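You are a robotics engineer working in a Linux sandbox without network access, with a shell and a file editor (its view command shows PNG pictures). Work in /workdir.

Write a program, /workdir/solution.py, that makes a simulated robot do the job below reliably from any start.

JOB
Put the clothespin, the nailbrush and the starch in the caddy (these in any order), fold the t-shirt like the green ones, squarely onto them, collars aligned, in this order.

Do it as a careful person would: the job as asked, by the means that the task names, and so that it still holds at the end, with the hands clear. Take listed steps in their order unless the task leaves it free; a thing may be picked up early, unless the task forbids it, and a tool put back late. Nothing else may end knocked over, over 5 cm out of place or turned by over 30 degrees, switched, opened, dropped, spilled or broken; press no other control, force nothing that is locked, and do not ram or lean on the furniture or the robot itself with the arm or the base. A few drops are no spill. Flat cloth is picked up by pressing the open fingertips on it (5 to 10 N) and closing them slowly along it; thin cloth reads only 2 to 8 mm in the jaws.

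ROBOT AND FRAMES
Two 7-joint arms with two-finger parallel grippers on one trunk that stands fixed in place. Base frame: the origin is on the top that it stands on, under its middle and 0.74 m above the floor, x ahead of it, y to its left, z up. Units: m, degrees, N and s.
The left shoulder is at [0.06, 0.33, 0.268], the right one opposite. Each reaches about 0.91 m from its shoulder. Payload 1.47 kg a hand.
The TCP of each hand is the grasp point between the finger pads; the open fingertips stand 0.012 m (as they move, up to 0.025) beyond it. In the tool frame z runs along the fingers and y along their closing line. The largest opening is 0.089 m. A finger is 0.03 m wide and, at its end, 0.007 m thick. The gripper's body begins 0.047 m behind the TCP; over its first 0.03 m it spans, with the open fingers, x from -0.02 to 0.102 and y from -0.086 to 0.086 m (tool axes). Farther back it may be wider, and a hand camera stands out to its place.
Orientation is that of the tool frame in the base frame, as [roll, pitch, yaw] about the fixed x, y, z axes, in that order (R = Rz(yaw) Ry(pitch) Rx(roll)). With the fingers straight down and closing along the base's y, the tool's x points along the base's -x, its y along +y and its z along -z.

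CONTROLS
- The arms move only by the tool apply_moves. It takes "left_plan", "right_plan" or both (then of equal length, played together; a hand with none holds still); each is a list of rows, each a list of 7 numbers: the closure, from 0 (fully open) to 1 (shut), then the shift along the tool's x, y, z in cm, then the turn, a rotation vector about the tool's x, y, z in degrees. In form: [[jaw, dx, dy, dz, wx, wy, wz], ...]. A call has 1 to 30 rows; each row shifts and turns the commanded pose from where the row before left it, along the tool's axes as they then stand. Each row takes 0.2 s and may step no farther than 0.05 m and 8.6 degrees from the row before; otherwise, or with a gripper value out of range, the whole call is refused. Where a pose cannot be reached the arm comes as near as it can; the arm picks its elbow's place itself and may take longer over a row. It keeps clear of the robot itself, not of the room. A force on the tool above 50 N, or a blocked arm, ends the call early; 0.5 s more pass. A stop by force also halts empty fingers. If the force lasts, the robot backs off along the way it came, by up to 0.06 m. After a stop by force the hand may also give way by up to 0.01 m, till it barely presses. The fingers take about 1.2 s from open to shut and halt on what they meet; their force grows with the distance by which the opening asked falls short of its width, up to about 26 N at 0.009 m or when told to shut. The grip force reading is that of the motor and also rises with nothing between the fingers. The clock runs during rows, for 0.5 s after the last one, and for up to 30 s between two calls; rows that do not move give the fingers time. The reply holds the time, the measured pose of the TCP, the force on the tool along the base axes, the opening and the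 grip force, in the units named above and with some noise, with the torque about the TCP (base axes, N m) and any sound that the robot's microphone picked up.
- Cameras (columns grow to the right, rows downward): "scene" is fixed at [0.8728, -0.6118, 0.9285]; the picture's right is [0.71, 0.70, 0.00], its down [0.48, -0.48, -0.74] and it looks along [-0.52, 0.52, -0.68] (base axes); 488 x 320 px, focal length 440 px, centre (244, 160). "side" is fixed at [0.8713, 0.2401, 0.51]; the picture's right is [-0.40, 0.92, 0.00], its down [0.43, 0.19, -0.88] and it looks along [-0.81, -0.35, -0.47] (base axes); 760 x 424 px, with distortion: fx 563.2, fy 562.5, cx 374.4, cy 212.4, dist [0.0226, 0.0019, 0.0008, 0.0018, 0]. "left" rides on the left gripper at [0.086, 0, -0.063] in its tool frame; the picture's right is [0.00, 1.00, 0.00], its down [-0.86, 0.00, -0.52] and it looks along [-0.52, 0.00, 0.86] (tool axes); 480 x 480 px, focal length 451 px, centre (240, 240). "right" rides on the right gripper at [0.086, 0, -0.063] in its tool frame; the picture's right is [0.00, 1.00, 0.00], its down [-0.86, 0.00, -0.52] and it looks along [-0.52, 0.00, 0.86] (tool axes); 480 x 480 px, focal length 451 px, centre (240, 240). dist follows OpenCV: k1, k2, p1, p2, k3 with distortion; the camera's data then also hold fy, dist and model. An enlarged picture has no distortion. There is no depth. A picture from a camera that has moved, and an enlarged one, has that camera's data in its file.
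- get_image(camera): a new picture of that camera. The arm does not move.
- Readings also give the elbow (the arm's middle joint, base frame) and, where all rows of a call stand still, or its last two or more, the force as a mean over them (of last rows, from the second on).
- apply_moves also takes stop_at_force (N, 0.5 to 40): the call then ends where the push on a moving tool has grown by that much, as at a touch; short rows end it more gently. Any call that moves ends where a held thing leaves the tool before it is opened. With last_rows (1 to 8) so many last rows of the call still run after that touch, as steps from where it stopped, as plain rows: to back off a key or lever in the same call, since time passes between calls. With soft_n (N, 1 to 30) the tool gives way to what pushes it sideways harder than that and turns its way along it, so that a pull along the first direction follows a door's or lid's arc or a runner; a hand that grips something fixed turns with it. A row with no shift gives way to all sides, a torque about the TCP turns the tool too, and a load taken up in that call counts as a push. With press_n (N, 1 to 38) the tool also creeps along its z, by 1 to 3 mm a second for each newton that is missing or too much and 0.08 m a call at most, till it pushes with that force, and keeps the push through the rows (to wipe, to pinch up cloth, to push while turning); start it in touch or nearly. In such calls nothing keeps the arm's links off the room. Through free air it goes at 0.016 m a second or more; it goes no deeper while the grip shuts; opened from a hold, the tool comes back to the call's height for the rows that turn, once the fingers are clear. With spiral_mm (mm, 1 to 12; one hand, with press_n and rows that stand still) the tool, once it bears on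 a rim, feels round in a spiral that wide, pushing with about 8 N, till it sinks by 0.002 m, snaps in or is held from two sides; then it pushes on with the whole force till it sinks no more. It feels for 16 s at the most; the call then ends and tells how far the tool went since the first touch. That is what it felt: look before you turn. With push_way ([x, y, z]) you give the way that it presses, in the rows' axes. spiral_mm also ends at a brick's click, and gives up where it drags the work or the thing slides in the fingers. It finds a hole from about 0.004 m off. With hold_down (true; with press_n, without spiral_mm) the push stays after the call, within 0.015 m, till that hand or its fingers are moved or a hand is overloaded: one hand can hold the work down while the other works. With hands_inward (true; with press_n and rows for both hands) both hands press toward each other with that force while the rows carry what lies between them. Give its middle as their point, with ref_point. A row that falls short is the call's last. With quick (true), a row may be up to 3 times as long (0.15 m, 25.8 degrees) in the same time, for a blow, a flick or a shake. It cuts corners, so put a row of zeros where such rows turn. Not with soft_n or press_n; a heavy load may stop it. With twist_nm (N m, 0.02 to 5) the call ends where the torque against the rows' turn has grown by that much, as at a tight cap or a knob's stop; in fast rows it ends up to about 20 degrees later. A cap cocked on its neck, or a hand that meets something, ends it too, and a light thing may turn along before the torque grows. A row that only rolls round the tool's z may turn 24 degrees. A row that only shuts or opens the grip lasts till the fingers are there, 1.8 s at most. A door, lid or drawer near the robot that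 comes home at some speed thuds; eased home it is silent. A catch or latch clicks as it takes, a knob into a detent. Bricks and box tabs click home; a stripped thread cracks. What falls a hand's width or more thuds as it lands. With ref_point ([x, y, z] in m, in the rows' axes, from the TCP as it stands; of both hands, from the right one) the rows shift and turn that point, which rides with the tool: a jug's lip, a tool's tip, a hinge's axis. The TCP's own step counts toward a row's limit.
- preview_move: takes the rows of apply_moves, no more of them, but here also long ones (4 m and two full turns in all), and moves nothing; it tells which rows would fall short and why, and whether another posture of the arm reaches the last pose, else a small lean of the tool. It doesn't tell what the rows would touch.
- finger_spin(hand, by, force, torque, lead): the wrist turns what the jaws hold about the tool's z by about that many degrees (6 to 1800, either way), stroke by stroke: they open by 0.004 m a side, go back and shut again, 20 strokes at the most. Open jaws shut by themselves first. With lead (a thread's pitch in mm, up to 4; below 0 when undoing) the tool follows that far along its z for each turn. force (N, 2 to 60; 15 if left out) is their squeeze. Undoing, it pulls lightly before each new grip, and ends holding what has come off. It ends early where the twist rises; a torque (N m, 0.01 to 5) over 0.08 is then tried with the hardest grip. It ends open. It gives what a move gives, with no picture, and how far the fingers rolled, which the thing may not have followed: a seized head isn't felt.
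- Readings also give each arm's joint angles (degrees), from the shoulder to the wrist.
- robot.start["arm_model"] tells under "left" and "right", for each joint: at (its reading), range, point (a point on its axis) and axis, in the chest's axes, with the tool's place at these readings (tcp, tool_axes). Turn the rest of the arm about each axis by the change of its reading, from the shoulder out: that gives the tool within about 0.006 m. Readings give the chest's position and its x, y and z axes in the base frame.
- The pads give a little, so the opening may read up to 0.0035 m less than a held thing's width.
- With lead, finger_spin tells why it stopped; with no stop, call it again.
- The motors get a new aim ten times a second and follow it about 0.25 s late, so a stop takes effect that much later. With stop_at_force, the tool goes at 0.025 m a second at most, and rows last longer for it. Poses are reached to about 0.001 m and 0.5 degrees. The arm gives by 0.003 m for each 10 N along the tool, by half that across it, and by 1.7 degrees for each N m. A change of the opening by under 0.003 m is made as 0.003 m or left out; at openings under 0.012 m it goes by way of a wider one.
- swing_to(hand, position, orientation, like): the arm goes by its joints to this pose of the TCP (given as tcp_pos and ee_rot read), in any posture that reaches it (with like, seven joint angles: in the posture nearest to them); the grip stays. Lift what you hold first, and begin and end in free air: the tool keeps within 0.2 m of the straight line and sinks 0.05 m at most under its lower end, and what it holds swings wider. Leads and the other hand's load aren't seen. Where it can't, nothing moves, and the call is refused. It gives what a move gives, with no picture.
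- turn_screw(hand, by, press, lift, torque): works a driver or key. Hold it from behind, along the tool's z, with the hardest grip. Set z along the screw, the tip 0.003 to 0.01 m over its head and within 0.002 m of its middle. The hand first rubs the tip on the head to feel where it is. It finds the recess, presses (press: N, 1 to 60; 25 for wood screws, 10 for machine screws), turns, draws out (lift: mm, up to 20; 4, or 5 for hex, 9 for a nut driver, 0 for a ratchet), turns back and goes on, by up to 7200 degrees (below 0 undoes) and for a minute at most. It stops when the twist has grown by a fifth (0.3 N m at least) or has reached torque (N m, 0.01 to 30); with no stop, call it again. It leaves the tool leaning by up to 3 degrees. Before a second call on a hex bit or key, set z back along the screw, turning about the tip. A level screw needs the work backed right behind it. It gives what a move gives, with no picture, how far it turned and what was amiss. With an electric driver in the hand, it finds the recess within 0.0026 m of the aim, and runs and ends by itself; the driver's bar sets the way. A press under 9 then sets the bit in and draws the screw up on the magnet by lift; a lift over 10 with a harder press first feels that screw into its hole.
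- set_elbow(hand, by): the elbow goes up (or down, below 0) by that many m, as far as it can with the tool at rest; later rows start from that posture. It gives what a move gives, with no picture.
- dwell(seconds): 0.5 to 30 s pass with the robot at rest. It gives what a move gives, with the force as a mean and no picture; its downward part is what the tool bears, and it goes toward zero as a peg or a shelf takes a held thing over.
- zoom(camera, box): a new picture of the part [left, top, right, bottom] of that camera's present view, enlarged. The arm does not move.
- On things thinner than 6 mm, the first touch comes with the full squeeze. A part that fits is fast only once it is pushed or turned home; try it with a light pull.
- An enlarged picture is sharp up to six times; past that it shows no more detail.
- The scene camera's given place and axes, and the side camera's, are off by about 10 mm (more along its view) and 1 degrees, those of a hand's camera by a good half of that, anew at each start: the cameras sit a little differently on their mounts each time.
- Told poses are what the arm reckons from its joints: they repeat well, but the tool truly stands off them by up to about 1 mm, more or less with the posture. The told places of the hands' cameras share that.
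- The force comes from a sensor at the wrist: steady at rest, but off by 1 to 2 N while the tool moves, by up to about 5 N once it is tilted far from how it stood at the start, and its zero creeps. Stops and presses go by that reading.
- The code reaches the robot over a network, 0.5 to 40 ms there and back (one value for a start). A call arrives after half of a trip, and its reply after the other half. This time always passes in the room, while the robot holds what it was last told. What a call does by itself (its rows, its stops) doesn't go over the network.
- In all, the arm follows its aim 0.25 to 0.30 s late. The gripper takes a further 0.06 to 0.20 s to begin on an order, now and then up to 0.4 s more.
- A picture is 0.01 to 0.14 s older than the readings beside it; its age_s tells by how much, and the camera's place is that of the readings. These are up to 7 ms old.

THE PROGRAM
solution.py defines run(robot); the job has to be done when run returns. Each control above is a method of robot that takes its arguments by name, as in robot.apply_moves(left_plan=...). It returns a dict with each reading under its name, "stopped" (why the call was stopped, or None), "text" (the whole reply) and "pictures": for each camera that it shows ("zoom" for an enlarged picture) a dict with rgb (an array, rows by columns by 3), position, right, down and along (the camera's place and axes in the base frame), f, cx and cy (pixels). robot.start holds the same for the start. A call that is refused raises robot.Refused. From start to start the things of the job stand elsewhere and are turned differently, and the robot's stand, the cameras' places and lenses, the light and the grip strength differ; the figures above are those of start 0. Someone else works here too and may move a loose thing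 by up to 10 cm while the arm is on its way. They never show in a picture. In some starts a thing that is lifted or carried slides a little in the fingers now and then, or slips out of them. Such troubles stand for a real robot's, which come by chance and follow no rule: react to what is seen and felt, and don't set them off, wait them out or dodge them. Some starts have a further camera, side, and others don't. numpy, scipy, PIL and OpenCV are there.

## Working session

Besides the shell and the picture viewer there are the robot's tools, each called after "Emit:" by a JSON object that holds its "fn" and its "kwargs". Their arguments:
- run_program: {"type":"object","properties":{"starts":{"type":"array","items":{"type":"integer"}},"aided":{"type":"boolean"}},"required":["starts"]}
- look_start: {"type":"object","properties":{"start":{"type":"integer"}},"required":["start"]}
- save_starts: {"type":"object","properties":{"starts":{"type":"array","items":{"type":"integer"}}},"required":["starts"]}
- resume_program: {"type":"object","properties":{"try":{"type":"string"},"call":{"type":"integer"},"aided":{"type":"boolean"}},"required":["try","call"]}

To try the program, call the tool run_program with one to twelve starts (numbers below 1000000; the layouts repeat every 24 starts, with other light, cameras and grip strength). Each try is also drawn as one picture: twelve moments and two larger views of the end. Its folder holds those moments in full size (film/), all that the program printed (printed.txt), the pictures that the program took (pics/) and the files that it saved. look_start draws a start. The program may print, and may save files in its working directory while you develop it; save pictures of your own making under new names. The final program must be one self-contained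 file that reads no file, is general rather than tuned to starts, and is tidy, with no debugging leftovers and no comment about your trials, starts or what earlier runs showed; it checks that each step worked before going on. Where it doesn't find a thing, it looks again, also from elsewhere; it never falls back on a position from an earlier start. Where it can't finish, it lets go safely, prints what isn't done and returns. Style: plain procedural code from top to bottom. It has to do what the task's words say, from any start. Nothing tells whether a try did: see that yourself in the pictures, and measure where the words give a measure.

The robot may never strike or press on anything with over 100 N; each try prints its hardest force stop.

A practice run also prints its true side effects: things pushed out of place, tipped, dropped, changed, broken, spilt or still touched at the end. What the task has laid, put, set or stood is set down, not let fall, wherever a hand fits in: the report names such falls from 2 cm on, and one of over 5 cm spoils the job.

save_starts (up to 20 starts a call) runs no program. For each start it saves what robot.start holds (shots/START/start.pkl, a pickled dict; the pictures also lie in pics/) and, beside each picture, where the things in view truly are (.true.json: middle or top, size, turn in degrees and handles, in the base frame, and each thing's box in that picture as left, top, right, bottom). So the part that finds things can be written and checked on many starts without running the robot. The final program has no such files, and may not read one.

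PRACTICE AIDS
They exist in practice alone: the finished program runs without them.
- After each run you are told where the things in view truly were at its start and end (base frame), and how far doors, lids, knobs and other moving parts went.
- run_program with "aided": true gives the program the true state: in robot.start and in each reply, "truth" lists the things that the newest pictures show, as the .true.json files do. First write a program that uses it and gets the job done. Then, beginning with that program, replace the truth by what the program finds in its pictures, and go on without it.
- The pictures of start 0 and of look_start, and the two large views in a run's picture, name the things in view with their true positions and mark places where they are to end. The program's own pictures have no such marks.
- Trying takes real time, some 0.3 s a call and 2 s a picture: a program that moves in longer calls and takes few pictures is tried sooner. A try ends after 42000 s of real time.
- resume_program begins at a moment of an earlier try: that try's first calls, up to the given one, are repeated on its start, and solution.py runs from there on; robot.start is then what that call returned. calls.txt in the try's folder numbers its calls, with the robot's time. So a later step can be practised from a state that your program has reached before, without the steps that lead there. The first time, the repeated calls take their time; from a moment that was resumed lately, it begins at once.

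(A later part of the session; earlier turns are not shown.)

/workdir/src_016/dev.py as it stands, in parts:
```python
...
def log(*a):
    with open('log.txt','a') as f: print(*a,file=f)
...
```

```bash
cd /workdir; sed -n 160,175p runs/016_start704/log.txt | cut -c1-330; echo ...; sed -n 200,245p runs/016_start704/log.txt | cut -c1-330; cat runs/016_start704/printed.txt; grep -h -E "blocked" runs/01[2-6]*/log.txt | cut -c1-300
```

```text
strip [ 0.092  0.017 -3.844] s -0.02 0.427 [(-78, 73), (-86, 77), (-89, 79), (-90, 80), (-91, 81), (-91, 82), (-90, 84), (-89, 86), (-88, 85), (-84, 78)]
side -1 hem [ 0.05  -0.078] sleeve [ 0.224 -0.089] crease 0.092
corner [0.018 0.05 ]
corner [ 0.012 -0.038]
  swung left [ 69. -10.   0. 110.   0.  80. 117.] [23.6, -63.5, 42.9, 164.1, 54.4, 77.8, 79.7] 253.1  [ 0.     0.001 -0.    -0.033  0.    -0.134]
  [cross] rows 1 t 254.4 real 15 l [0.096, 0.064, 0.122] [229, -10, -11] F[0.5, -0.7, 0.5] o0.0339 g0.0 e-0.18 
  swung right [ 75. -10.   0. 110.   0.  80. 131.] [36.6, -48.3, 40.2, 160.8, 49.0, 60.7, 97.9] 258.5  [-0.     0.     0.     0.14   0.05   0.035]
  [cross] rows 1 t 259.8 real 18 r [0.085, -0.024, 0.122] [124, -9, 12] F[0.2, -0.2, 0.1] o0.0339 g0.1 e-0.11 
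  [cross] rows 3 t 261.4 real 23 l [0.096, 0.064, 0.012] [228, -10, -11] F[-0.1, -0.9, 0.4] o0.0339 g0.0 e-0.01 r [0.085, -0.023, 0.012] [124, -9, 12] F[0.0, -0.6, 0.1] o0.0339 g0.0 e-0.01 
  [cross] rows 3 t 267.4 real 236 l [0.096, 0.061, 0.005] [229, -10, -11] F[0.8, -1.4, 6.3] o0.0038 g6.5 e-0.00 r [0.085, -0.02, 0.006] [124, -8, 12] F[0.1, -1.1, 5.8] o0.0024 g26.8 e0.01 
  [cross] rows 14 t 270.9 real 124 l [0.457, 0.044, 0.019] [263, -26, -10] F[0.3, -1.1, 1.3] o0.0035 g6.8 e0.26 r [0.457, -0.045, 0.019] [90, -24, 13] F[0.1, 0.2, 0.0] o0.0024 g27.6 e0.26 
  [cross] rows 4 t 272.7 real 58 l [0.469, 0.049, 0.128] [264, -26, -10] F[0.1, -0.6, -0.3] o0.0255 g0.0 e0.23 r [0.469, -0.052, 0.13] [90, -24, 14] F[-0.2, 0.0, -0.1] o0.0255 g0.0 e0.22 
  [cross] rows 1 t 273.5 real 2 r [0.469, -0.052, 0.14] [90, -24, 14] F[-0.3, -0.1, 0.0] o0.0255 g0.1 e0.22 
  swung right [-19. -10.   0. 110.   0.  80. -79.] [-1.6, -22.7, -15.8, 135.5, -6.6, 66.5, -73.7] 277.9  [ 0.    -0.     0.     0.1   -0.05  -0.087]
  [cross] rows 1 t 279.2 real 17 r [0.4, -0.45, 0.22] [240, 0, 0] F[0.0, -0.1, 0.1] o0.0889 g0.2 e-0.01 
  [cross] rows 1 t 279.9 real 2 l [0.47, 0.049, 0.14] [264, -26, -10] F[0.3, -0.8, 0.1] o0.0255 g0.0 e0.23 
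...
  [lay] rows 16 t 322.7 real 361 l [0.245, 0.321, 0.274] [288, -19, -7] F[0.5, -1.7, 0.2] o0.0059 g26.9 e-0.08 r [0.288, 0.186, 0.275] [288, -4, 12] F[-0.1, 0.6, -0.6] o0.0056 g26.8 e0.16 
  [lay] rows 14 t 326.2 real 317 l [0.441, 0.382, 0.058] [288, -24, -16] F[0.1, -2.6, 1.6] o0.0059 g26.3 e0.20 r [0.483, 0.247, 0.06] [288, -16, 22] F[-1.8, 1.1, 2.4] o0.0059 g26.6 e0.31 
  [lay] rows 4 t 329.2 real 131 l [0.453, 0.39, 0.168] [288, -24, -16] F[0.7, -0.9, 0.1] o0.0259 g0.3 e0.17 r [0.491, 0.235, 0.168] [288, -16, 22] F[-0.1, 0.1, 0.1] o0.0259 g0.1 e0.30 
  swung right [-19. -10.   0. 110.   0.  80. -79.] [-2.4, -22.8, -15.0, 135.9, -6.5, 66.3, -73.4] 331.6  [-0.001 -0.001 -0.001 -0.3   -0.015 -0.223]
  [lay] rows 1 t 332.9 real 12 r [0.4, -0.449, 0.221] [241, 0, 0] F[0.0, -0.2, 0.0] o0.0889 g0.0 e-0.01 
  swung left [ 29. -10.   0. 110.   0.  80. 140.] [-3.6, -9.5, 29.9, 98.5, -17.4, 111.8, 133.4] 334.5  [-0.     0.    -0.     0.267  0.191 -0.139]
  [lay] rows 1 t 335.8 real 9 l [0.382, 0.256, 0.381] [291, -11, 29] F[0.6, -0.5, 0.4] o0.0889 g0.1 e0.06 
result [[0.007, 0.016], [0.015, 0.003]] fill 0.86 sun [0.086 0.   ] out [0.007, 0.007]
fault None
push [-0.104  0.313] 269 0.6
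  swung left [ 32. -10.   0. 110.   0.  80. -39.] [17.0, -1.1, 14.7, 127.7, -9.1, 63.5, -35.5] 340.6  [-0.    -0.     0.    -0.314  0.161  0.053]
  [home] rows 1 t 341.9 real 21 l [0.415, 0.151, 0.129] [109, -4, 12] F[0.6, -0.8, 0.5] o0.07 g0.0 e0.10 
  [home] rows 2 t 342.9 real 3 l [0.415, 0.151, 0.049] [108, -4, 13] F[0.6, -0.9, 0.6] o0.07 g0.1 e0.15 
  [home] rows 2 t 345.5 real 8 l [0.415, 0.15, -0.001] [108, -4, 12] F[0.4, -0.2, 0.4] o0.07 g0.0 e0.18 
  [home] rows 24 t 350.9 real 176 l [0.302, 0.492, -0.002] [108, -4, 12] F[0.2, -1.6, -0.3] o0.07 g0.0 e0.08 
  [home] rows 1 t 351.7 real 16 l [0.31, 0.468, 0.003] [108, -4, 13] F[0.4, -0.3, 0.2] o0.07 g0.1 e0.07 
  [home] rows 2 t 352.7 real 3 l [0.31, 0.469, 0.139] [108, -4, 12] F[0.4, -0.6, 0.7] o0.07 g0.0 e-0.06 
  swung left [ -71.  -10.    0.  110.    0.   80. -139.] [-43.0, -4.2, -27.9, 93.7, 19.7, 112.8, -134.1] 354.7  [-0.     0.     0.001  0.281  0.058  0.023]
  [home] rows 1 t 356.0 real 10 l [0.257, 0.622, 0.38] [112, 11, -29] F[-0.3, -1.5, 0.4] o0.0889 g0.0 e0.06 
pile now [0.268 0.593] 199.0 aim [0.268 0.596] [([0.273, 0.59, 0.031], 107.0), ([0.271, 0.59, 0.01], 105.0)]
push [0.014 0.006] 186 0.3
  swung left [-86. -10.   0. 110.   0.  80. 112.] [-126.4, -65.9, 36.8, 165.5, 42.3, 84.4, 79.4] 361.3  [ 0.     0.    -0.    -0.109 -0.027  0.29 ]
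  [home] rows 1 t 362.6 real 21 l [0.124, 0.532, 0.132] [378, 10, -3] F[0.0, -0.8, 0.5] o0.07 g0.1 e0.23 
  [home] rows 2 t 364.0 real 5 l [0.124, 0.532, 0.052] [379, 10, -2] F[0.3, -1.0, 0.2] o0.07 g0.0 e0.15 
  [home] rows 2 t 366.8 real 9 l [0.125, 0.533, 0.003] [378, 10, -2] F[0.2, -1.0, 0.4] o0.07 g0.0 e0.10 
  [home] rows 3 t 369.1 real 27 l [0.166, 0.545, -0.001] [378, 12, 4] F[-1.0, -1.9, 1.6] o0.0703 g1.0 e-0.03 
  [home] rows 1 t 370.5 real 55 l [0.145, 0.535, 0.003] [378, 13, 4] F[0.3, -0.7, 0.5] o0.07 g0.0 e-0.11 
  [home] rows 2 t 372.6 real 14 l [0.126, 0.523, 0.013] [378, 7, 2] F[0.6, -0.3, 0.1] o0.07 g0.1 e-0.15 stopped in row 2 (left hand): the arm was blocked (forearm on something outside); the commanded pose is now the measured one
  swung left [-38. -10.   0. 110.   0.  80. 153.] [-1.7, 7.8, -38.8, 81.3, -12.2, 119.2, 145.7] 375.3  [ 0.    -0.     0.     0.024 -0.227  0.128]
  [home] rows 1 t 376.6 real 14 l [0.31, 0.604, 0.381] [370, -30, -6] F[0.4, -0.7, 0.3] o0.0889 g0.0 e0.14 
pile now [0.274 0.598] 199.3 aim [0.282 0.599] [([0.281, 0.595, 0.031], 108.0), ([0.278, 0.596, 0.01], 106.0)]
  swung left [-38. -10.   0. 110.   0.  80. 153.] [-1.7, 6.4, -38.9, 82.6, -12.3, 119.1, 146.3] 377.5  [ 0.001 -0.    -0.    -0.193  0.032 -0.163]
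result [[0.01, 0.01], [0.01, 0.01]] fill 0.859 sun [0.084 0.007] out [0.006, 0.007]
  swung left [-19. -10.   0. 110.   0.  80. -79.] [-0.8, -22.9, -16.4, 135.7, -6.9, 66.4, -73.1] 382.7  [ 0.    -0.     0.     0.1    0.173  0.1  ]
  swung right [  3. -10.   0. 110.   0.  80. -86.] [48.4, -60.9, -41.7, 162.9, -37.3, 74.2, -53.0] 384.4  [-0.001  0.    -0.001  0.18  -0.001 -0.1  ]
  [back] rows 1 t 386.6 real 38 r [0.297, -0.316, 0.135] [269, 0, 0] F[0.1, 0.0, 0.2] o0.0301 g0.0 e-0.07 
  [back] rows 2 t 387.5 real 3 r [0.296, -0.317, 0.053] [269, 0, 0] F[-0.1, -0.3, 0.1] o0.0297 g0.0 e-0.04 
  [back] rows 1 t 388.9 real 4 r [0.296, -0.316, 0.033] [269, 0, 0] F[-0.1, -0.1, 0.2] o0.0297 g0.2 e-0.02 
  [back] rows 1 t 390.2 real 5 r [0.297, -0.315, 0.033] [270, 0, 0] F[-0.3, 0.4, 0.1] o0.0028 g24.1 e-0.02 
  [back] rows 12 t 393.2 real 21 r [0.308, -0.138, 0.034] [269, 0, 0] F[-0.2, -0.2, 0.0] o0.0028 g23.8 e0.11 
  [back] rows 4 t 395.0 real 5 r [0.308, -0.139, 0.134] [269, 0, 0] F[0.0, -0.5, 0.0] o0.0241 g0.1 e0.08 
  swung right [  5. -10.   0. 110.   0.  80. -85.] [21.8, -35.8, -9.7, 113.4, 24.3, 93.6, -72.9] 397.0  [-0.    -0.     0.001 -0.155  0.264 -0.101]
  [back] rows 1 t 398.3 real 10 r [0.33, -0.165, 0.46] [270, 0, 31] F[0.0, 0.2, 0.2] o0.0889 g0.1 e-0.06 
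inside {'nailbrush': 0.93, 'clothespin': 0.71, 'starch': 0.98}
slid [ 0.234 -0.137] [ 0.234 -0.138] {'name': 'caddy', 'centre': [0.224, -0.314, 0.021], 'size': [0.135, 0.15, 0.042], 'yaw': 90.0, 'tilt': 0, 'foot_top_z': [0.0, 0.042]}
  swung right [-19. -10.   0. 110.   0.  80. -79.] [1.7, -22.9, -18.8, 135.4, -7.8, 66.7, -72.5] 399.8  [ 0.    -0.    -0.     0.    -0.173  0.1  ]
  swung left [ 60. -10.   0. 110.   0.  80. 116.] [16.2, -56.7, 37.9, 155.6, 48.6, 78.3, 66.1] 253.1 stopped (left hand): the arm was blocked (upper arm on something outside); the commanded pose is now the measured one [-8.0000e-03 -3.1000e-02  4.6000e-02 -1.7475e+01 -2.5600e+00 -3.6500e+00]
  [cross] rows 3 t 254.0 real 14 l [0.137, 0.05, 0.175] [221, -10, -13] F[-0.6, -0.1, 0.2] o0.0424 g1.3 e-0.16 stopped in row 3 (left hand): the arm was blocked (upper arm on something outside); the commanded pose is now the measured one
  swung left [ 61. -10.   0. 110.   0.  80. 117.] [27.1, -56.3, 31.0, 159.0, 43.2, 74.7, 73.0] 237.3 stopped (left hand): the arm was blocked (upper arm on something outside); the commanded pose is now the measured one [-7.0000e-03 -3.0000e-02  4.3000e-02 -1.6365e+01 -2.6760e+00 -3.3640e+00]
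  [cross] rows 3 t 239.3 real 19 l [0.13, 0.085, 0.131] [233, -8, -10] F[0.0, 0.3, 0.1] o0.0341 g0.1 e-0.15 stopped in row 3 (left hand): the arm was blocked (upper arm on something outside); the commanded pose is now the measured one
  [side1] rows 4 t 202.8 real 10 l [0.368, 0.281, 0.031] [191, -1, 0] F[0.5, 0.2, -0.2] o0.034 g0.0 e0.06 r [0.096, 0.167, 0.036] [192, 0, -1] F[-1.0, -0.1, 0.3] o0.034 g0.0 e-0.04 stopped in row 4 (left hand): the arm was blocked (arm near the other arm); the commanded pose is now the measured one
NOTDONE a move ended early (stopped in row 4 (left hand): the arm was blocked (arm near the other arm); the commanded pose is now the measured one)
  [ends0] rows 13 t 135.0 real 111 l [0.368, 0.18, 0.331] [99, 0, -21] F[-0.4, 0.3, 0.0] o0.089 g0.1 e-0.05 r [0.349, -0.12, 0.296] [269, -5, 8] F[0.2, -0.3, -0.2] o0.0019 g28.0 e0.05 stopped in row 12 (right hand): the arm was blocked; the commanded pose is now the measured one
NOTDONE a move ended early (stopped in row 12 (right hand): the arm was blocked; the commanded pose is now the measured one)
  [ends0] rows 4 t 145.9 real 129 r [0.305, -0.149, 0.116] [269, -5, 8] F[0.4, -0.7, 0.3] o0.0259 g0.0 e0.04 stopped in row 4 (right hand): the arm was blocked (upper arm on something outside); the commanded pose is now the measured one
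  [o1] rows 1 t 146.9 real 13 r [0.305, -0.148, 0.135] [269, -4, 8] F[0.5, -0.4, 0.4] o0.0259 g0.0 e0.03 stopped in row 1 (right hand): the arm was blocked (upper arm on something outside); the commanded pose is now the measured one
  [ends1] rows 4 t 188.6 real 141 l [0.131, 0.093, 0.064] [89, 0, 0] F[0.2, 0.3, -0.1] o0.0256 g0.0 e-0.02 r [0.135, -0.181, 0.068] [269, -7, -14] F[-0.4, -0.9, -0.3] o0.0259 g0.1 e-0.08 stopped in row 4 (right hand): the arm was blocked (upper arm on something outside); the commanded pose is now th
  [o2] rows 1 t 190.6 real 14 r [0.136, -0.179, 0.089] [269, -8, -15] F[-0.1, -1.0, 0.0] o0.0259 g0.0 e-0.08 stopped in row 1 (right hand): the arm was blocked (upper arm on something outside); the commanded pose is now the measured one
  [ends2] rows 4 t 241.8 real 66 l [0.133, 0.088, 0.032] [89, 0, 0] F[-0.1, 0.3, 0.2] o0.0256 g0.1 e0.02 r [0.137, -0.183, 0.03] [269, -7, -14] F[0.1, -0.8, -0.3] o0.0262 g0.1 e0.03 stopped in row 4 (right hand): the arm was blocked (upper arm on something outside); the commanded pose is now the mea
  [o3] rows 2 t 243.8 real 13 r [0.144, -0.178, 0.045] [269, -7, -14] F[-0.3, -0.7, -0.1] o0.0262 g0.1 e0.02 stopped in row 2 (right hand): the arm was blocked (upper arm on something outside); the commanded pose is now the measured one
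  swung right [ 46. -10.   0. 110.   0.  80.  52.] [7.0, -46.4, 15.0, 152.6, 20.3, 82.9, -10.2] 257.8 stopped (right hand): the arm was blocked (upper arm on something outside); the commanded pose is now the measured one [ 1.150e-01 -2.000e-02  6.200e-02  2.856e+01  6.364e+00  4.402e+00]
  [ends3] rows 5 t 259.6 real 24 r [0.225, -0.181, 0.196] [198, -13, 5] F[0.3, -1.0, 0.0] o0.0346 g0.1 e-0.12 stopped in row 3 (right hand): the arm was blocked (upper arm on something outside); the commanded pose is now the measured one
  [ends3] rows 5 t 260.7 real 4 r [0.225, -0.182, 0.196] [198, -13, 5] F[0.0, -0.5, -0.2] o0.0346 g0.1 e-0.10 stopped in row 1 (right hand): the arm was blocked; the commanded pose is now the measured one
NOTDONE a move ended early (stopped in row 1 (right hand): the arm was blocked; the commanded pose is now the measured one)
  [ends3] rows 2 t 264.6 real 6 r [0.225, -0.181, 0.218] [198, -13, 5] F[0.3, -0.7, 0.0] o0.0346 g0.0 e-0.10 stopped in row 2 (right hand): the arm was blocked (upper arm on something outside); the commanded pose is now the measured one
  swung right [ 73. -10.   0. 110.   0.  80. -23.] [52.0, -38.0, -18.4, 150.6, -14.1, 75.3, -35.0] 277.4 stopped (right hand): the arm was blocked (upper arm on something outside); the commanded pose is now the measured one [  0.154  -0.026   0.042 -17.521  -6.755   7.578]
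  [ends4] rows 4 t 279.4 real 37 r [0.275, -0.204, 0.174] [260, -5, -8] F[0.3, -0.8, 0.1] o0.0336 g0.0 e-0.01 stopped in row 2 (right hand): the arm was blocked (upper arm on something outside); the commanded pose is now the measured one
  [ends4] rows 5 t 281.5 real 6 r [0.259, -0.195, 0.146] [262, -4, -10] F[-0.2, -1.0, -0.1] o0.0336 g0.0 e-0.01 stopped in row 3 (right hand): the arm was blocked (upper arm on something outside); the commanded pose is now the measured one
NOTDONE a move ended early (stopped in row 3 (right hand): the arm was blocked (upper arm on something outside); the commanded pose is now the measured one)
  [ends4] rows 2 t 286.6 real 10 r [0.27, -0.188, 0.196] [262, -4, -10] F[0.0, -0.7, -0.2] o0.0336 g0.0 e-0.01 stopped in row 2 (right hand): the arm was blocked (upper arm on something outside); the commanded pose is now the measured one
  swung left [ 40. -10.   0. 110.   0.  80. -61.] [24.4, -29.6, 0.2, 123.9, 29.3, 74.7, -71.3] 315.9 stopped (right hand): the arm was blocked (upper arm on something outside); the commanded pose is now the measured one [-3.6000e-02  2.3000e-02  2.3400e-01  9.5680e+00 -8.9800e-01 -3.0692e+01]
  [ends5] rows 6 t 316.4 real 33 l [0.354, 0.066, 0.379] [89, -1, -31] F[-0.4, 1.0, -0.2] o0.0723 g1.6 e-0.03 stopped in row 1 (right hand): the arm was blocked (upper arm on something outside); the commanded pose is now the measured one
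  [ends5] rows 9 t 317.7 real 31 l [0.355, 0.065, 0.376] [89, -1, -31] F[0.3, 0.5, -0.9] o0.0346 g0.2 e-0.03 stopped in row 2 (right hand): the arm was blocked (upper arm on something outside); the commanded pose is now the measured one
NOTDONE a move ended early (stopped in row 2 (right hand): the arm was blocked (upper arm on something outside); the commanded pose is now the measured one)
  [ends5] rows 4 t 328.3 real 35 r [0.297, -0.163, 0.157] [268, -6, 21] F[0.4, -0.4, 0.1] o0.0256 g0.2 e-0.03 stopped in row 4 (right hand): the arm was blocked (upper arm on something outside); the commanded pose is now the measured one
  swung left [ 41. -10.   0. 110.   0.  80. -16.] [-6.7, -56.5, 44.5, 160.8, 40.9, 69.8, -50.1] 158.9 stopped (left hand): the arm was blocked (upper arm on something outside); the commanded pose is now the measured one [-0.001 -0.001 -0.003 -0.087 -0.645 -0.301]
  swung right [ 62. -10.   0. 110.   0.  80.   2.] [14.0, -57.1, 33.7, 159.4, 30.5, 75.0, -37.3] 193.4 stopped (right hand): the arm was blocked (upper arm on something outside); the commanded pose is now the measured one [ 0.033 -0.003  0.028  2.385 -0.875  1.354]
  [ends2] rows 2 t 194.3 real 17 r [0.196, -0.131, 0.164] [242, -1, 1] F[0.0, -0.3, -0.4] o0.0825 g1.3 e-0.16 stopped in row 2 (right hand): the arm was blocked; the commanded pose is now the measured one
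  swung right [ 59. -10.   0. 110.   0.  80.  56.] [20.8, -55.5, 25.4, 161.3, 24.2, 72.8, 13.4] 246.8 stopped (right hand): the arm was blocked (upper arm on something outside); the commanded pose is now the measured one [ 3.4000e-02 -2.0000e-03  2.8000e-02  1.1397e+01 -1.2710e+00  2.0410e+00]
  [ends3] rows 2 t 247.9 real 21 r [0.182, -0.145, 0.137] [188, -1, 1] F[-0.2, -0.2, -0.3] o0.034 g0.2 e-0.16 stopped in row 2 (right hand): the arm was blocked (upper arm on something outside); the commanded pose is now the measured one
  swung right [ 60. -10.   0. 110.   0.  80.  19.] [16.6, -58.0, 28.5, 161.0, 26.7, 75.2, -21.7] 153.9 stopped (right hand): the arm was blocked (upper arm on something outside); the commanded pose is now the measured one [ 3.700e-02 -1.000e-03  3.000e-02  6.105e+00 -1.046e+00  1.518e+00]
  [cuffs1] rows 2 t 154.8 real 7 r [0.2, -0.149, 0.165] [226, -2, 2] F[0.1, 0.5, 0.6] o0.0552 g1.7 e-0.16 stopped in row 2 (right hand): the arm was blocked (upper arm on something outside); the commanded pose is now the measured one
  [home] rows 2 t 372.6 real 14 l [0.126, 0.523, 0.013] [378, 7, 2] F[0.6, -0.3, 0.1] o0.07 g0.1 e-0.15 stopped in row 2 (left hand): the arm was blocked (forearm on something outside); the commanded pose is now the measured one
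```

View /workdir/runs/016_start704/film.png

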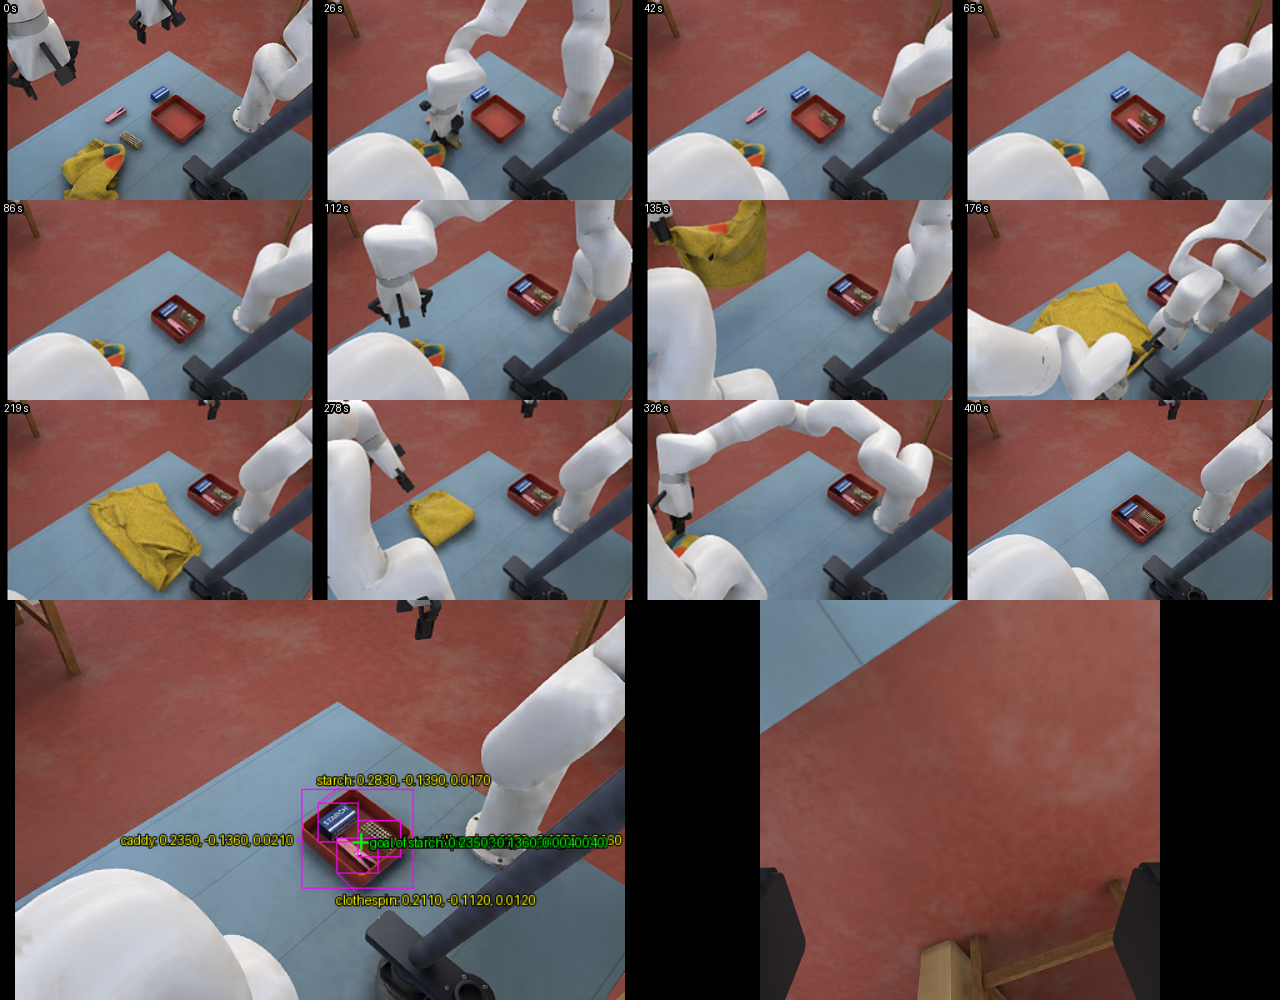

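```bash
cd /workdir; cat > telbow.py <<'E'
import glob,re,sys,collections
for d in sorted(glob.glob('runs/'+sys.argv[1])):
    s=int(d.split('start')[1]); m=collections.defaultdict(lambda:9)
    for l in open(d+'/log.txt'):
        t=re.match(r'\s+\[(\w+)\] rows',l)
        if not t: continue
        for h,e in re.findall(r' ([lr]) \[.*? e(-?\d\.\d+)',l):
            k=(re.sub(r'\d','',t.group(1)),h); m[k]=min(m[k],float(e))
    print(d[5:],s%24,' '.join(f'{k[0]}:{k[1]}{v:.2f}' for k,v in m.items() if v<-0.105))
E
python3 telbow.py '01[346]_*'; grep -h -A1 "^pile \[" runs/016_start704/log.txt | cut -c1-200; for d in runs/016_*; do echo $d; grep -E "^(pile|push)" $d/log.txt | cut -c1-75 | tr '\n' ';'; echo; done
```

```text
013_start107 11 room:r-0.12 ends:r-0.14
013_start133 13 items:r-0.14 cross:l-0.15 cross:r-0.13
013_start158 14 items:r-0.11 cross:l-0.15 cross:r-0.11
013_start185 17 cross:l-0.17
013_start210 18 items:r-0.12 cross:l-0.15
013_start235 19 ends:r-0.15
013_start28 4 items:r-0.13 cross:l-0.16 cross:r-0.13
013_start286 22 room:r-0.12 cross:l-0.15 cross:r-0.14
013_start311 23 items:r-0.11 room:r-0.11 hem:l-0.17 cross:l-0.17 cross:r-0.13 dock:l-0.11
013_start356 20 ends:r-0.16 ends:l-0.13 o:l-0.13 hem:l-0.15
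013_start56 8 items:r-0.14 cross:l-0.15
013_start82 10 items:r-0.11 cross:l-0.16 cross:r-0.13
014_start581 5 items:r-0.14 ends:r-0.15 hem:l-0.16 cross:l-0.16 cross:r-0.14
014_start592 16 items:r-0.15 cross:l-0.13 cross:r-0.15 cuffs:l-0.16 cuffs:r-0.18
014_start599 23 items:r-0.11 room:r-0.12 cross:l-0.18 cross:r-0.14 back:r-0.11
014_start603 3 items:r-0.12 ends:r-0.17 cuffs:l-0.17
014_start609 9 items:r-0.12 ends:r-0.19 hem:l-0.17 hem:r-0.13 cross:l-0.11 cross:r-0.15 dock:l-0.11 cuffs:l-0.14 cuffs:r-0.15
014_start621 21 room:r-0.11 cross:l-0.14 cross:r-0.14
014_start624 0 items:r-0.14 cross:l-0.15 cross:r-0.13 dock:l-0.16
014_start636 12 items:r-0.12 room:r-0.12 ends:r-0.16 cuffs:l-0.17 cuffs:r-0.17 hem:r-0.17
014_start638 14 items:r-0.11 ends:r-0.11 hem:l-0.16 hem:r-0.16 cross:l-0.17 cross:r-0.12
014_start655 7 items:r-0.13 cuffs:r-0.14 cross:l-0.18 cross:r-0.12
014_start659 11 room:r-0.12 cuffs:r-0.14 cross:l-0.16 cross:r-0.11
014_start668 20 cuffs:r-0.16 cross:r-0.13
016_start696 0 items:r-0.14 cross:l-0.15 cross:r-0.13 dock:l-0.16
016_start697 1 items:r-0.12 cuffs:r-0.15 cross:l-0.14 cross:r-0.15
016_start699 3 items:r-0.12 cross:l-0.13 cross:r-0.16 dock:l-0.16
016_start704 8 items:r-0.14 hem:l-0.13 cross:l-0.18 cross:r-0.11 home:l-0.15
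016_start707 11 room:r-0.12 cross:l-0.16 cross:r-0.11 back:r-0.12
016_start708 12 items:r-0.11 room:r-0.12 cross:l-0.15 cross:r-0.16 dock:l-0.16 home:l-0.14
016_start709 13 items:r-0.14 cuffs:r-0.15 cross:l-0.17
016_start711 15 cross:l-0.15
016_start712 16 items:r-0.14 cross:l-0.14 cross:r-0.15
016_start714 18 items:r-0.12 room:r-0.11 cross:l-0.18 home:l-0.14
016_start716 20 ends:l-0.11 o:l-0.11 cross:l-0.14 cross:r-0.13
016_start719 23 items:r-0.11 room:r-0.12 cuffs:r-0.16
pile [  0.384   0.658 200.723] [0.282 0.619] 0.001 {'name': 'folded green t-shirt', 'centre': [0.28, 0.622, 0.01], 'size': [0.189, 0.229, 0.021], 'yaw': 108.0, 'tilt': 0, 'foot_top_z': [-0.002, 0.022]
  swung left [-19. -10.   0. 110.   0.  80. -79.] [-1.4, -22.7, -16.0, 135.6, -6.4, 66.5, -73.6] 18.4  [-0.    -0.001  0.     0.1    0.014 -0.223]
--
pile [  0.386   0.654 200.303] [0.283 0.616] 0.001 {'name': 'folded green t-shirt', 'centre': [0.28, 0.622, 0.01], 'size': [0.189, 0.229, 0.021], 'yaw': 108.0, 'tilt': 0, 'foot_top_z': [-0.002, 0.022]
push [ 0.089 -0.333] 85 0.3
runs/016_start696
pile [  0.279   0.523 184.895] [0.171 0.513] 0.001 {'name': 'folded green t;pile [  0.278   0.522 184.581] [0.169 0.513] 0.002 {'name': 'folded green t;push [ 0.15  -0.012] 171 1.1;pile now [0.324 0.495] 189.5 aim [0.319 0.502] [([0.322, 0.494, 0.031], 99.;push [ 0.068 -0.214] 98 0.2;pile now [0.381 0.279] 187.7 aim [0.392 0.281] [([0.38, 0.28, 0.031], 98.0);push [-0.068  0.214] 280 0.9;pile now [0.336 0.487] 188.4 aim [0.313 0.493] [([0.329, 0.486, 0.031], 93.;push [-0.161  0.035] 339 0.2;pile now [0.185 0.505] 194.3 aim [0.175 0.523] [([0.178, 0.504, 0.031], 99.;
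runs/016_start697
pile [  0.43    0.447 173.389] [0.322 0.46 ] 0.002 {'name': 'folded green t;pile [  0.429   0.445 172.691] [0.321 0.459] 0.002 {'name': 'folded green t;push [ 0.043 -0.013] 171 4.1;pile now [0.367 0.447] 175.0 aim [0.364 0.446] [([0.367, 0.444, 0.031], 84.;push [ 0.018 -0.179] 101 0.3;pile now [0.38  0.267] 176.0 aim [0.385 0.267] [([0.378, 0.266, 0.031], 86.;push [-0.018  0.179] 280 0.9;pile now [0.37  0.443] 170.4 aim [0.362 0.446] [([0.374, 0.435, 0.031], 81.;push [-0.044  0.007] 0 0.2;pile now [0.32  0.446] 170.6 aim [0.326 0.45 ] [([0.325, 0.44, 0.031], 83.0;
runs/016_start699
pile [  0.399   0.318 203.006] [0.298 0.275] 0.002 {'name': 'folded green t;pile [  0.398   0.316 202.858] [0.298 0.274] 0.002 {'name': 'folded green t;push [ 0.012 -0.043] 82 0.3;pile now [0.303 0.227] 199.2 aim [0.309 0.231] [([0.302, 0.225, 0.031], 109;push [0.065 0.038] 191 0.2;pile now [0.376 0.251] 189.5 aim [0.368 0.264] [([0.376, 0.25, 0.031], 99.0;push [-0.073 -0.018] 4 0.7;pile now [0.301 0.228] 198.4 aim [0.303 0.233] [([0.308, 0.226, 0.031], 104;push [-0.016  0.042] 272 0.2;pile now [0.28  0.261] 202.7 aim [0.285 0.27 ] [([0.288, 0.261, 0.031], 108;
runs/016_start704
pile [  0.384   0.658 200.723] [0.282 0.619] 0.001 {'name': 'folded green t;pile [  0.386   0.654 200.303] [0.283 0.616] 0.001 {'name': 'folded green t;push [ 0.089 -0.333] 85 0.3;pile now [0.371 0.283] 199.4 aim [0.373 0.283] [([0.373, 0.282, 0.031], 108;push [-0.104  0.313] 269 0.6;pile now [0.268 0.593] 199.0 aim [0.268 0.596] [([0.273, 0.59, 0.031], 107.;push [0.014 0.006] 186 0.3;pile now [0.274 0.598] 199.3 aim [0.282 0.599] [([0.281, 0.595, 0.031], 108;
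runs/016_start707
pile [  0.418   0.565 148.374] [0.325 0.622] 0.002 {'name': 'folded green t;pile [  0.418   0.566 148.376] [0.325 0.623] 0.002 {'name': 'folded green t;push [-0.043 -0.19 ] 109 1.1;pile now [0.286 0.428] 157.1 aim [0.282 0.433] [([0.284, 0.429, 0.031], 66.;push [ 0.099 -0.067] 169 0.4;pile now [0.394 0.371] 167.6 aim [0.386 0.361] [([0.392, 0.372, 0.031], 77.;push [-0.01  -0.028] 83 0.2;pile now [0.383 0.342] 166.5 aim [0.384 0.343] [([0.382, 0.343, 0.031], 76.;push [0.026 0.224] 277 0.5;pile now [0.418 0.549] 159.9 aim [0.408 0.566] [([0.422, 0.552, 0.031], 69.;push [-0.098  0.069] 345 0.4;pile now [0.317 0.616] 159.7 aim [0.32  0.618] [([0.323, 0.62, 0.031], 68.0;
runs/016_start708
pile [  0.336   0.555 181.928] [0.227 0.551] 0.0 {'name': 'folded green t-s;pile [  0.338   0.556 182.368] [0.229 0.551] 0.001 {'name': 'folded green t;push [0.06 0.  ] 178 2.7;pile now [0.294 0.552] 183.2 aim [0.289 0.551] [([0.293, 0.548, 0.031], 92.;push [ 0.076 -0.275] 102 0.3;pile now [0.359 0.275] 183.8 aim [0.37  0.277] [([0.358, 0.276, 0.031], 93.;push [-0.072  0.26 ] 282 0.6;pile now [0.302 0.525] 178.0 aim [0.288 0.535] [([0.308, 0.525, 0.031], 88.;push [-0.074  0.009] 355 0.2;pile now [0.223 0.524] 183.1 aim [0.227 0.533] [([0.23, 0.525, 0.031], 93.0;push [-0.004  0.014] 282 0.2;pile now [0.224 0.53 ] 181.6 aim [0.219 0.538] [([0.23, 0.53, 0.031], 92.0);
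runs/016_start709
pile [  0.396   0.637 196.988] [0.292 0.606] 0.001 {'name': 'folded green t;pile [  0.396   0.639 196.802] [0.291 0.608] 0.001 {'name': 'folded green t;push [ 0.077 -0.29 ] 88 0.4;pile now [0.372 0.316] 198.8 aim [0.368 0.318] [([0.37, 0.318, 0.031], 109.;push [-0.077  0.29 ] 266 0.2;pile now [0.294 0.602] 191.5 aim [0.295 0.606] [([0.3, 0.6, 0.031], 104.0),;
runs/016_start711
pile [  0.53    0.54  187.046] [0.422 0.527] 0.002 {'name': 'folded green t;pile [  0.53    0.539 186.689] [0.421 0.526] 0.002 {'name': 'folded green t;push [-0.038 -0.207] 73 0.3;pile now [0.394 0.318] 188.4 aim [0.384 0.32 ] [([0.393, 0.319, 0.031], 98.;push [0.035 0.192] 251 0.3;pile now [0.425 0.503] 186.4 aim [0.429 0.51 ] [([0.428, 0.506, 0.031], 93.;
runs/016_start712
pile [  0.394   0.657 208.182] [0.298 0.606] 0.004 {'name': 'folded green t;pile [  0.394   0.656 208.215] [0.298 0.604] 0.004 {'name': 'folded green t;push [ 0.072 -0.307] 75 0.3;pile now [0.369 0.297] 203.8 aim [0.37  0.297] [([0.369, 0.296, 0.031], 113;push [-0.061  0.309] 257 0.2;pile now [0.293 0.597] 204.2 aim [0.308 0.606] [([0.297, 0.592, 0.031], 115;
runs/016_start714
pile [  0.39    0.458 161.329] [0.287 0.493] 0.001 {'name': 'folded green t;pile [  0.392   0.462 162.599] [0.288 0.494] 0.001 {'name': 'folded green t;push [ 0.099 -0.034] 178 1.0;pile now [0.392 0.46 ] 162.8 aim [0.387 0.46 ] [([0.392, 0.459, 0.031], 72.;push [-0.009 -0.135] 103 0.3;pile now [0.38  0.322] 164.8 aim [0.383 0.325] [([0.379, 0.322, 0.031], 74.;push [-0.107  0.053] 349 2.1;pile now [0.267 0.383] 164.0 aim [0.272 0.375] [([0.274, 0.371, 0.031], 75.;push [0.023 0.103] 274 0.2;pile now [0.296 0.486] 161.0 aim [0.29  0.485] [([0.301, 0.475, 0.031], 72.;
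runs/016_start716
pile [  0.483   0.559 156.682] [0.383 0.602] 0.001 {'name': 'folded green t;pile [  0.483   0.559 156.698] [0.383 0.602] 0.002 {'name': 'folded green t;push [-0.025 -0.329] 109 4.0;pile now [0.353 0.276] 164.3 aim [0.358 0.273] [([0.349, 0.277, 0.031], 74.;push [0.02 0.04] 260 0.1;pile now [0.374 0.313] 160.4 aim [0.372 0.316] [([0.372, 0.314, 0.031], 70.;push [0.048 0.266] 279 0.9;pile now [0.439 0.57 ] 152.6 aim [0.422 0.579] [([0.439, 0.566, 0.031], 63.;push [-0.054  0.026] 2 0.3;pile now [0.38  0.596] 154.5 aim [0.385 0.595] [([0.38, 0.592, 0.031], 64.0;
runs/016_start719
pile [  0.378   0.517 183.946] [0.27 0.51] 0.001 {'name': 'folded green t-s;
```

```bash
cd /workdir; ./tseq.py 4 330 016_start719; grep -v -E "^  (swung|\[)" runs/016_start719/log.txt | cut -c1-250 | tail -32
```

```text
slid [ 0.224 -0.359] [ 0.222 -0.36 ] {'name': 'caddy', 'centre': [0.235, -0.235, 0.021], 'size': [0.135, 0.15, 0.042], 'yaw': 90.0, 'tilt': 0, 'foot_top_z': [0.0, 0.042]}
truth ([[0.295, 0.115, 0.001], [0.312, 0.134, 0.001], [0.285, 0.199, 0.001], [0.369, 0.11, 0.007]], [0.237, 0.161, 0.01], 0.23, 0.068)
flat [ -0.038   0.136 -20.893] work [0.096 0.001 0.013] gap 0.0387 body 0.16 collar 0.3 shoulders 0.0 [ 0.32241697 -0.00567879]
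tail [0.384 0.013] 0.6 [[0.389, -0.05, 0.023], [0.278, 0.04, 0.002], [0.361, 0.015, 0.001], [0.365, -0.131, 0.183]]
span 0.32499999999999996
truth ([[0.125, 0.122, 0.028], [0.357, 0.183, 0.011], [0.141, 0.171, 0.003], [0.195, -0.17, 0.001]], [0.179, 0.07, 0.013], 0.43, 0.052)
flat [ 1.020e-01 -1.000e-03  5.781e+00] work [0.096 0.001 0.013] gap 0.0382 body 0.46 collar 0.0 shoulders 0.0 [0.35445113 0.05039778]
span 0.44500000000000006
truth ([[0.346, -0.01, 0.019], [0.13, 0.165, 0.004], [0.402, 0.107, 0.009], [0.164, -0.083, 0.047]], [0.326, -0.135, 0.007], 0.45, 0.054)
flat [ 1.6600e-01  5.0000e-03 -1.2479e+01] work [0.096 0.001 0.013] gap 0.035 body 0.55 collar 0.0 shoulders 0.0 [ 0.38574034 -0.0624208 ]
tail [0.357 0.175] 0.6 [[0.341, 0.051, 0.008], [0.336, 0.17, 0.004], [0.433, -0.071, 0.011], [0.28, -0.135, 0.043]]
span 0.4750000000000001
truth ([[0.363, 0.123, 0.002], [0.119, 0.15, 0.009], [0.382, -0.031, 0.009], [0.31, -0.222, 0.002]], [0.168, -0.153, 0.019], 0.46, 0.045)
flat [ 0.14  -0.008 -5.853] work [0.096 0.001 0.013] gap 0.044 body 0.49 collar 0.0 shoulders 0.0 [ 0.36822399 -0.07193752]
tail [0.291 0.177] -1.3 [[0.354, 0.029, 0.035], [0.361, 0.127, 0.002], [0.312, 0.063, 0.005], [0.335, -0.135, 0.229]]
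span 0.44500000000000006
truth ([[0.401, 0.039, 0.002], [0.184, 0.235, 0.009], [0.295, 0.21, 0.008], [0.151, -0.185, 0.001]], [0.333, -0.023, 0.002], 0.44, 0.042)
flat [ 0.168  0.028 10.317] work [0.096 0.001 0.013] gap 0.043 body 0.44 collar 0.0 shoulders 0.0 [0.36978192 0.08559387]
Traceback (most recent call last):
  File "solution.py", line 1459, in attempt
    return step(*arguments)
  File "solution.py", line 1426, in stack_shirt
    frame, outline = fold_shirt()
                     ~~~~~~~~~~^^
  File "solution.py", line 1184, in fold_shirt
    frame, outline = spread_shirt()
                     ~~~~~~~~~~~~^^
  File "solution.py", line 1091, in spread_shirt
    if time.time() - state["t0"] > V["limit"]: raise SystemExit  # DEV
                                               ^^^^^^^^^^^^^^^^
SystemExit
```

View /workdir/view/a.png

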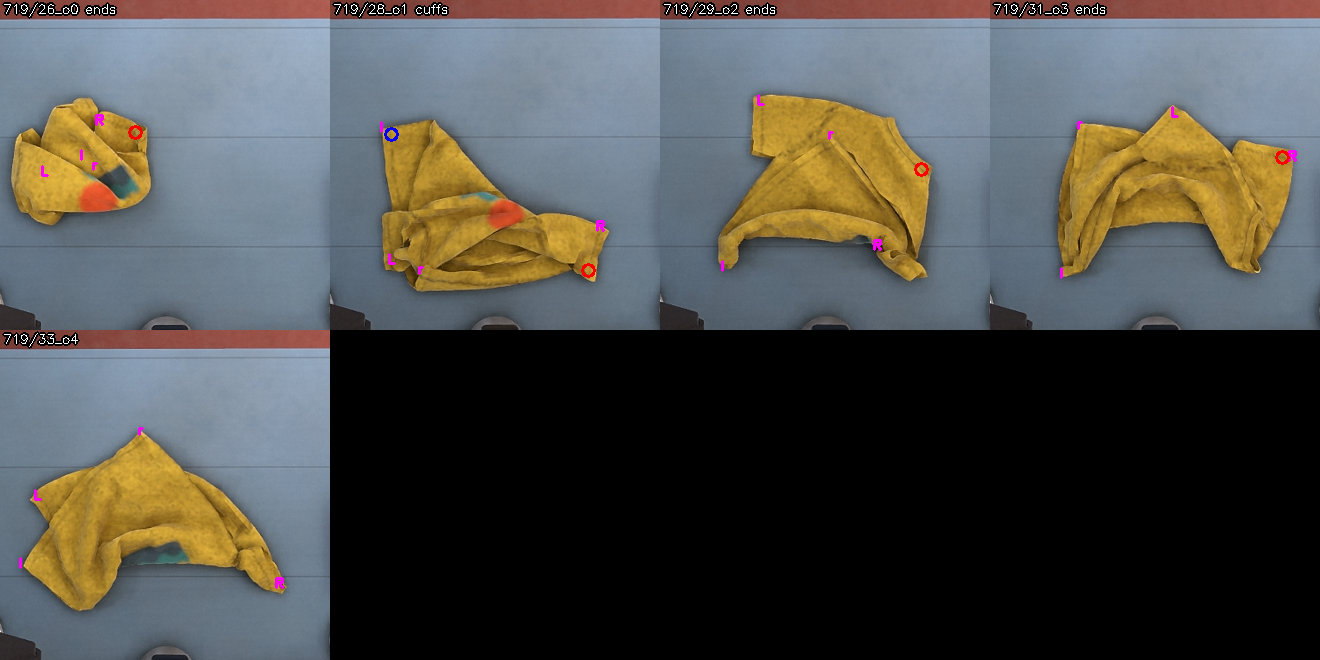

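```bash
cd /workdir; cat tends.py; cat tseq.py; ./tends.py '016_start719' 2>&1 | tail -3; ls runs/016_start719
```

```text
#!/usr/bin/env python3
# tends.py cols 'glob of ends pics' : tail picture (with truth + pinch) and the overview after it
import sys,re
from off import *
from mont import mont
ns=prog('a_head.py','b_move.py','c_see.py','e_shapes.py'); globals().update(ns)
def plan(v,m,hx,hy,S,z=.006):
    X,Y=np.arange(hx,-hx,-1/S),np.arange(hy,-hy,-1/S)
    G=m+np.dstack(np.meshgrid(X,Y,indexing='ij')).reshape(-1,2); c,ax=camera(v); r=(np.c_[G,np.full(len(G),z)]-c)@ax; px=np.float32(r[:,:2]/r[:,2:]*v['f']+239.5).reshape(len(X),len(Y),2)
    im=cv2.remap(v['rgb'],px,None,cv2.INTER_CUBIC)[...,::-1].copy(); P=lambda p:(int((m[1]+hy-p[1])*S),int((m[0]+hx-p[0])*S))
    t=v['truth'].get('yellow t-shirt')
    for k,p in enumerate(t['own_corners'] if t else []): cv2.putText(im,'rlLR'[k],(P(p)[0]-4,P(p)[1]+4),0,.45,(255,0,255),2)
    return im,P
if __name__=='__main__':
  ims=[];N=[]
  for f in [f for p in sys.argv[2:] for f in sorted(glob.glob('runs/'+p+'.pkl'))]:
    d=f.rsplit('/',1)[0]; L=open(d+'/log.txt').read(); fs=sorted(glob.glob(d+'/*.pkl'))
    for g in sorted(glob.glob(d+'/0[1-4]_*left.pkl')): viewof(ns,g)
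    work=np.array(re.search(r'room \[(.*?)\]',L).group(1).split(),float)
    k=[g for g in fs if '_ends' in g].index(f); tip=np.array(re.findall(r'tail \[(.*?)\]',L)[k].split(),float)
    a,P=plan(viewof(ns,f),placed(work,(0.25,0.03)),.14,.14,700); cv2.circle(a,P(tip),6,(0,0,255),2)
    b,P=plan(viewof(ns,fs[fs.index(f)+1]),placed(work,(0.2,0)),.25,.25,392)
    ims.append(np.hstack([a[:196,:196],b[:196,:196]])); N.append(f.split('start')[1][:-9]+' '+re.findall(r'span (.*)',L)[k][:5])
  mont(ims,'view/a.png',int(sys.argv[1]),None,N)
#!/usr/bin/env python3
# tseq.py cols px run... : overviews in order with truth letters and the hold taken after each
from tends import *
ims=[];N=[]; W=int(sys.argv[2])
for spec in sys.argv[3:]:
    d,_,first=spec.partition(':'); d='runs/'+d; L=open(d+'/log.txt').read(); work=np.array(re.search(r'room \[(.*?)\]',L).group(1).split(),float)
    for g in sorted(glob.glob(d+'/0[1-4]_*left.pkl')): viewof(ns,g)
    parts=re.split(r'\nflat ',L)[1:]
    for f,part in zip(sorted(glob.glob(d+'/*_o[0-9]*_left.pkl')),parts):
        if int(f.split('/')[-1].split('_')[0])<int(first or 0): continue
        im,P=plan(viewof(ns,f),placed(work,(0.2,0)),.27,.27,W/.54); kind=re.search(r'\[(hem|cuffs|ends|side)',part)
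        for l in part.split('\n'):
            if re.match(r'  \[(hem|cuffs|ends)',l) and 'rows 3 ' in l:
                for h,x,y,z,o in re.findall(r' ([lr]) \[(.*?), (.*?), (.*?)\] .*? o(\S+)',l):
                    if float(z)<.02 and float(o)<.02 and not(h=='l' and kind.group(1)=='ends'): cv2.circle(im,P((float(x),float(y))),6,(0,0,255) if h=='r' else (255,0,0),2)
        ims.append(im[:W,:W]); N.append(f.split('start')[1][:-9]+' '+(kind.group(1) if kind else ''))
mont(ims,'view/a.png',int(sys.argv[1]),None,N)
    mont(ims,'view/a.png',int(sys.argv[1]),None,N)
                          ~~~^^^^^^^^^^^^^
ValueError: invalid literal for int() with base 10: '016_start719'
01_survey_left.pkl
02_survey_right.pkl
03_survey_left.pkl
04_survey_right.pkl
05_survey_left.pkl
06_survey_right.pkl
07_survey_left.pkl
08_survey_right.pkl
09_survey_left.pkl
10_survey_right.pkl
11_survey_left.pkl
12_items_right.pkl
13_items_right.pkl
14_items_right.pkl
15_items_right.pkl
16_items_right.pkl
17_items_right.pkl
18_items_right.pkl
19_items_right.pkl
20_items_right.pkl
21_items_right.pkl
22_items_right.pkl
23_items_right.pkl
24_items_right.pkl
25_room_right.pkl
26_o0_left.pkl
27_ends0_left.pkl
28_o1_left.pkl
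29_o2_left.pkl
30_ends2_left.pkl
31_o3_left.pkl
32_ends3_left.pkl
33_o4_left.pkl
calls.txt
film
film.png
log.txt
pics
printed.txt
solution.py
```

```bash
cd /workdir; sed -i 's/\.14,\.14,700/.14,.14,1100/; s/\.25,\.25,392/.25,.25,616/; s/\[:196,:196\]/[:306,:306]/g' tends.py; ./tends.py 2 '016_start719/*_ends*' '016_start697/*_ends*' '016_start709/*_ends*' '016_start712/*_ends*' 2>&1 | tail -3; grep -E "^  \[ends0" runs/016_start719/log.txt | cut -c1-230
```

```text
    ims.append(np.hstack([a[:306,:306],b[:306,:306]])); N.append(f.split('start')[1][:-9]+' '+re.findall(r'span (.*)',L)[k][:5])
                                                                                              ~~~~~~~~~~~~~~~~~~~~~~~~~~^^^
IndexError: list index out of range
  [ends0] rows 1 t 120.9 real 40 r [0.348, 0.047, 0.12] [305, 0, 0] F[-1.0, 0.0, -0.1] o0.0452 g1.0 e0.12 
  [ends0] rows 3 t 122.8 real 76 r [0.348, 0.047, 0.011] [304, 0, 0] F[0.1, -0.1, -0.2] o0.034 g0.2 e0.16 
  [ends0] rows 3 t 128.8 real 439 r [0.349, 0.049, 0.002] [304, 0, 0] F[-0.1, 0.2, 4.8] o0.0041 g9.7 e0.17 
  [ends0] rows 6 t 130.9 real 112 r [0.355, 0.131, 0.536] [270, 13, 20] F[-0.4, -0.1, -1.0] o0.0041 g8.7 e0.11 
  [ends0] rows 11 t 134.5 real 179 l [0.354, 0.122, 0.38] [90, 0, -31] F[0.3, -0.2, -0.3] o0.0888 g0.1 e-0.05 r [0.34, -0.129, 0.241] [270, -2, 13] F[-0.3, 0.3, -0.3] o0.0041 g9.5 e-0.03 
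  [ends0] rows 2 t 135.5 real 59 r [0.339, -0.166, 0.202] [270, -4, 22] F[-0.4, 0.4, 0.0] o0.0041 g8.8 e-0.04 
  [ends0] rows 1 t 139.3 real 234 l [0.376, -0.001, 0.118] [80, 0, 0] F[0.3, -0.5, 0.3] o0.034 g0.0 e0.11 
  [ends0] rows 3 t 140.5 real 101 l [0.375, -0.001, 0.008] [80, 0, 0] F[0.4, 0.2, 2.3] o0.034 g0.0 e0.16 
  [ends0] rows 3 t 142.5 real 155 l [0.375, -0.002, 0.006] [80, 0, 0] F[-0.3, -0.1, 5.1] o0.0032 g26.2 e0.16 
  [ends0] rows 6 t 144.2 real 109 l [0.484, 0.155, 0.376] [90, 0, 0] F[0.5, -1.9, -0.5] o0.0032 g25.8 e0.10 r [0.486, -0.153, 0.379] [270, 0, 0] F[-0.2, 1.6, -0.7] o0.0041 g8.9 e0.10 
  [ends0] rows 1 t 145.0 real 40 l [0.486, 0.17, 0.382] [90, 0, 0] F[0.3, -5.9, -0.3] o0.0032 g25.9 e0.10 r [0.485, -0.166, 0.382] [270, 0, 0] F[-0.2, 5.8, -0.3] o0.0041 g8.7 e0.10 
  [ends0] rows 14 t 149.4 real 228 l [0.131, 0.144, 0.017] [90, 0, 0] F[0.5, -0.2, 0.3] o0.0028 g25.2 e0.09 r [0.133, -0.141, 0.014] [269, -1, -3] F[-0.1, -0.2, -0.2] o0.0041 g8.8 e-0.01 
  [ends0] rows 4 t 151.2 real 52 l [0.13, 0.144, 0.126] [90, 0, 0] F[-0.1, -0.5, 0.2] o0.026 g0.1 e0.10 r [0.133, -0.14, 0.124] [269, -1, -3] F[-0.1, -0.6, -0.3] o0.026 g0.0 e-0.07 
```

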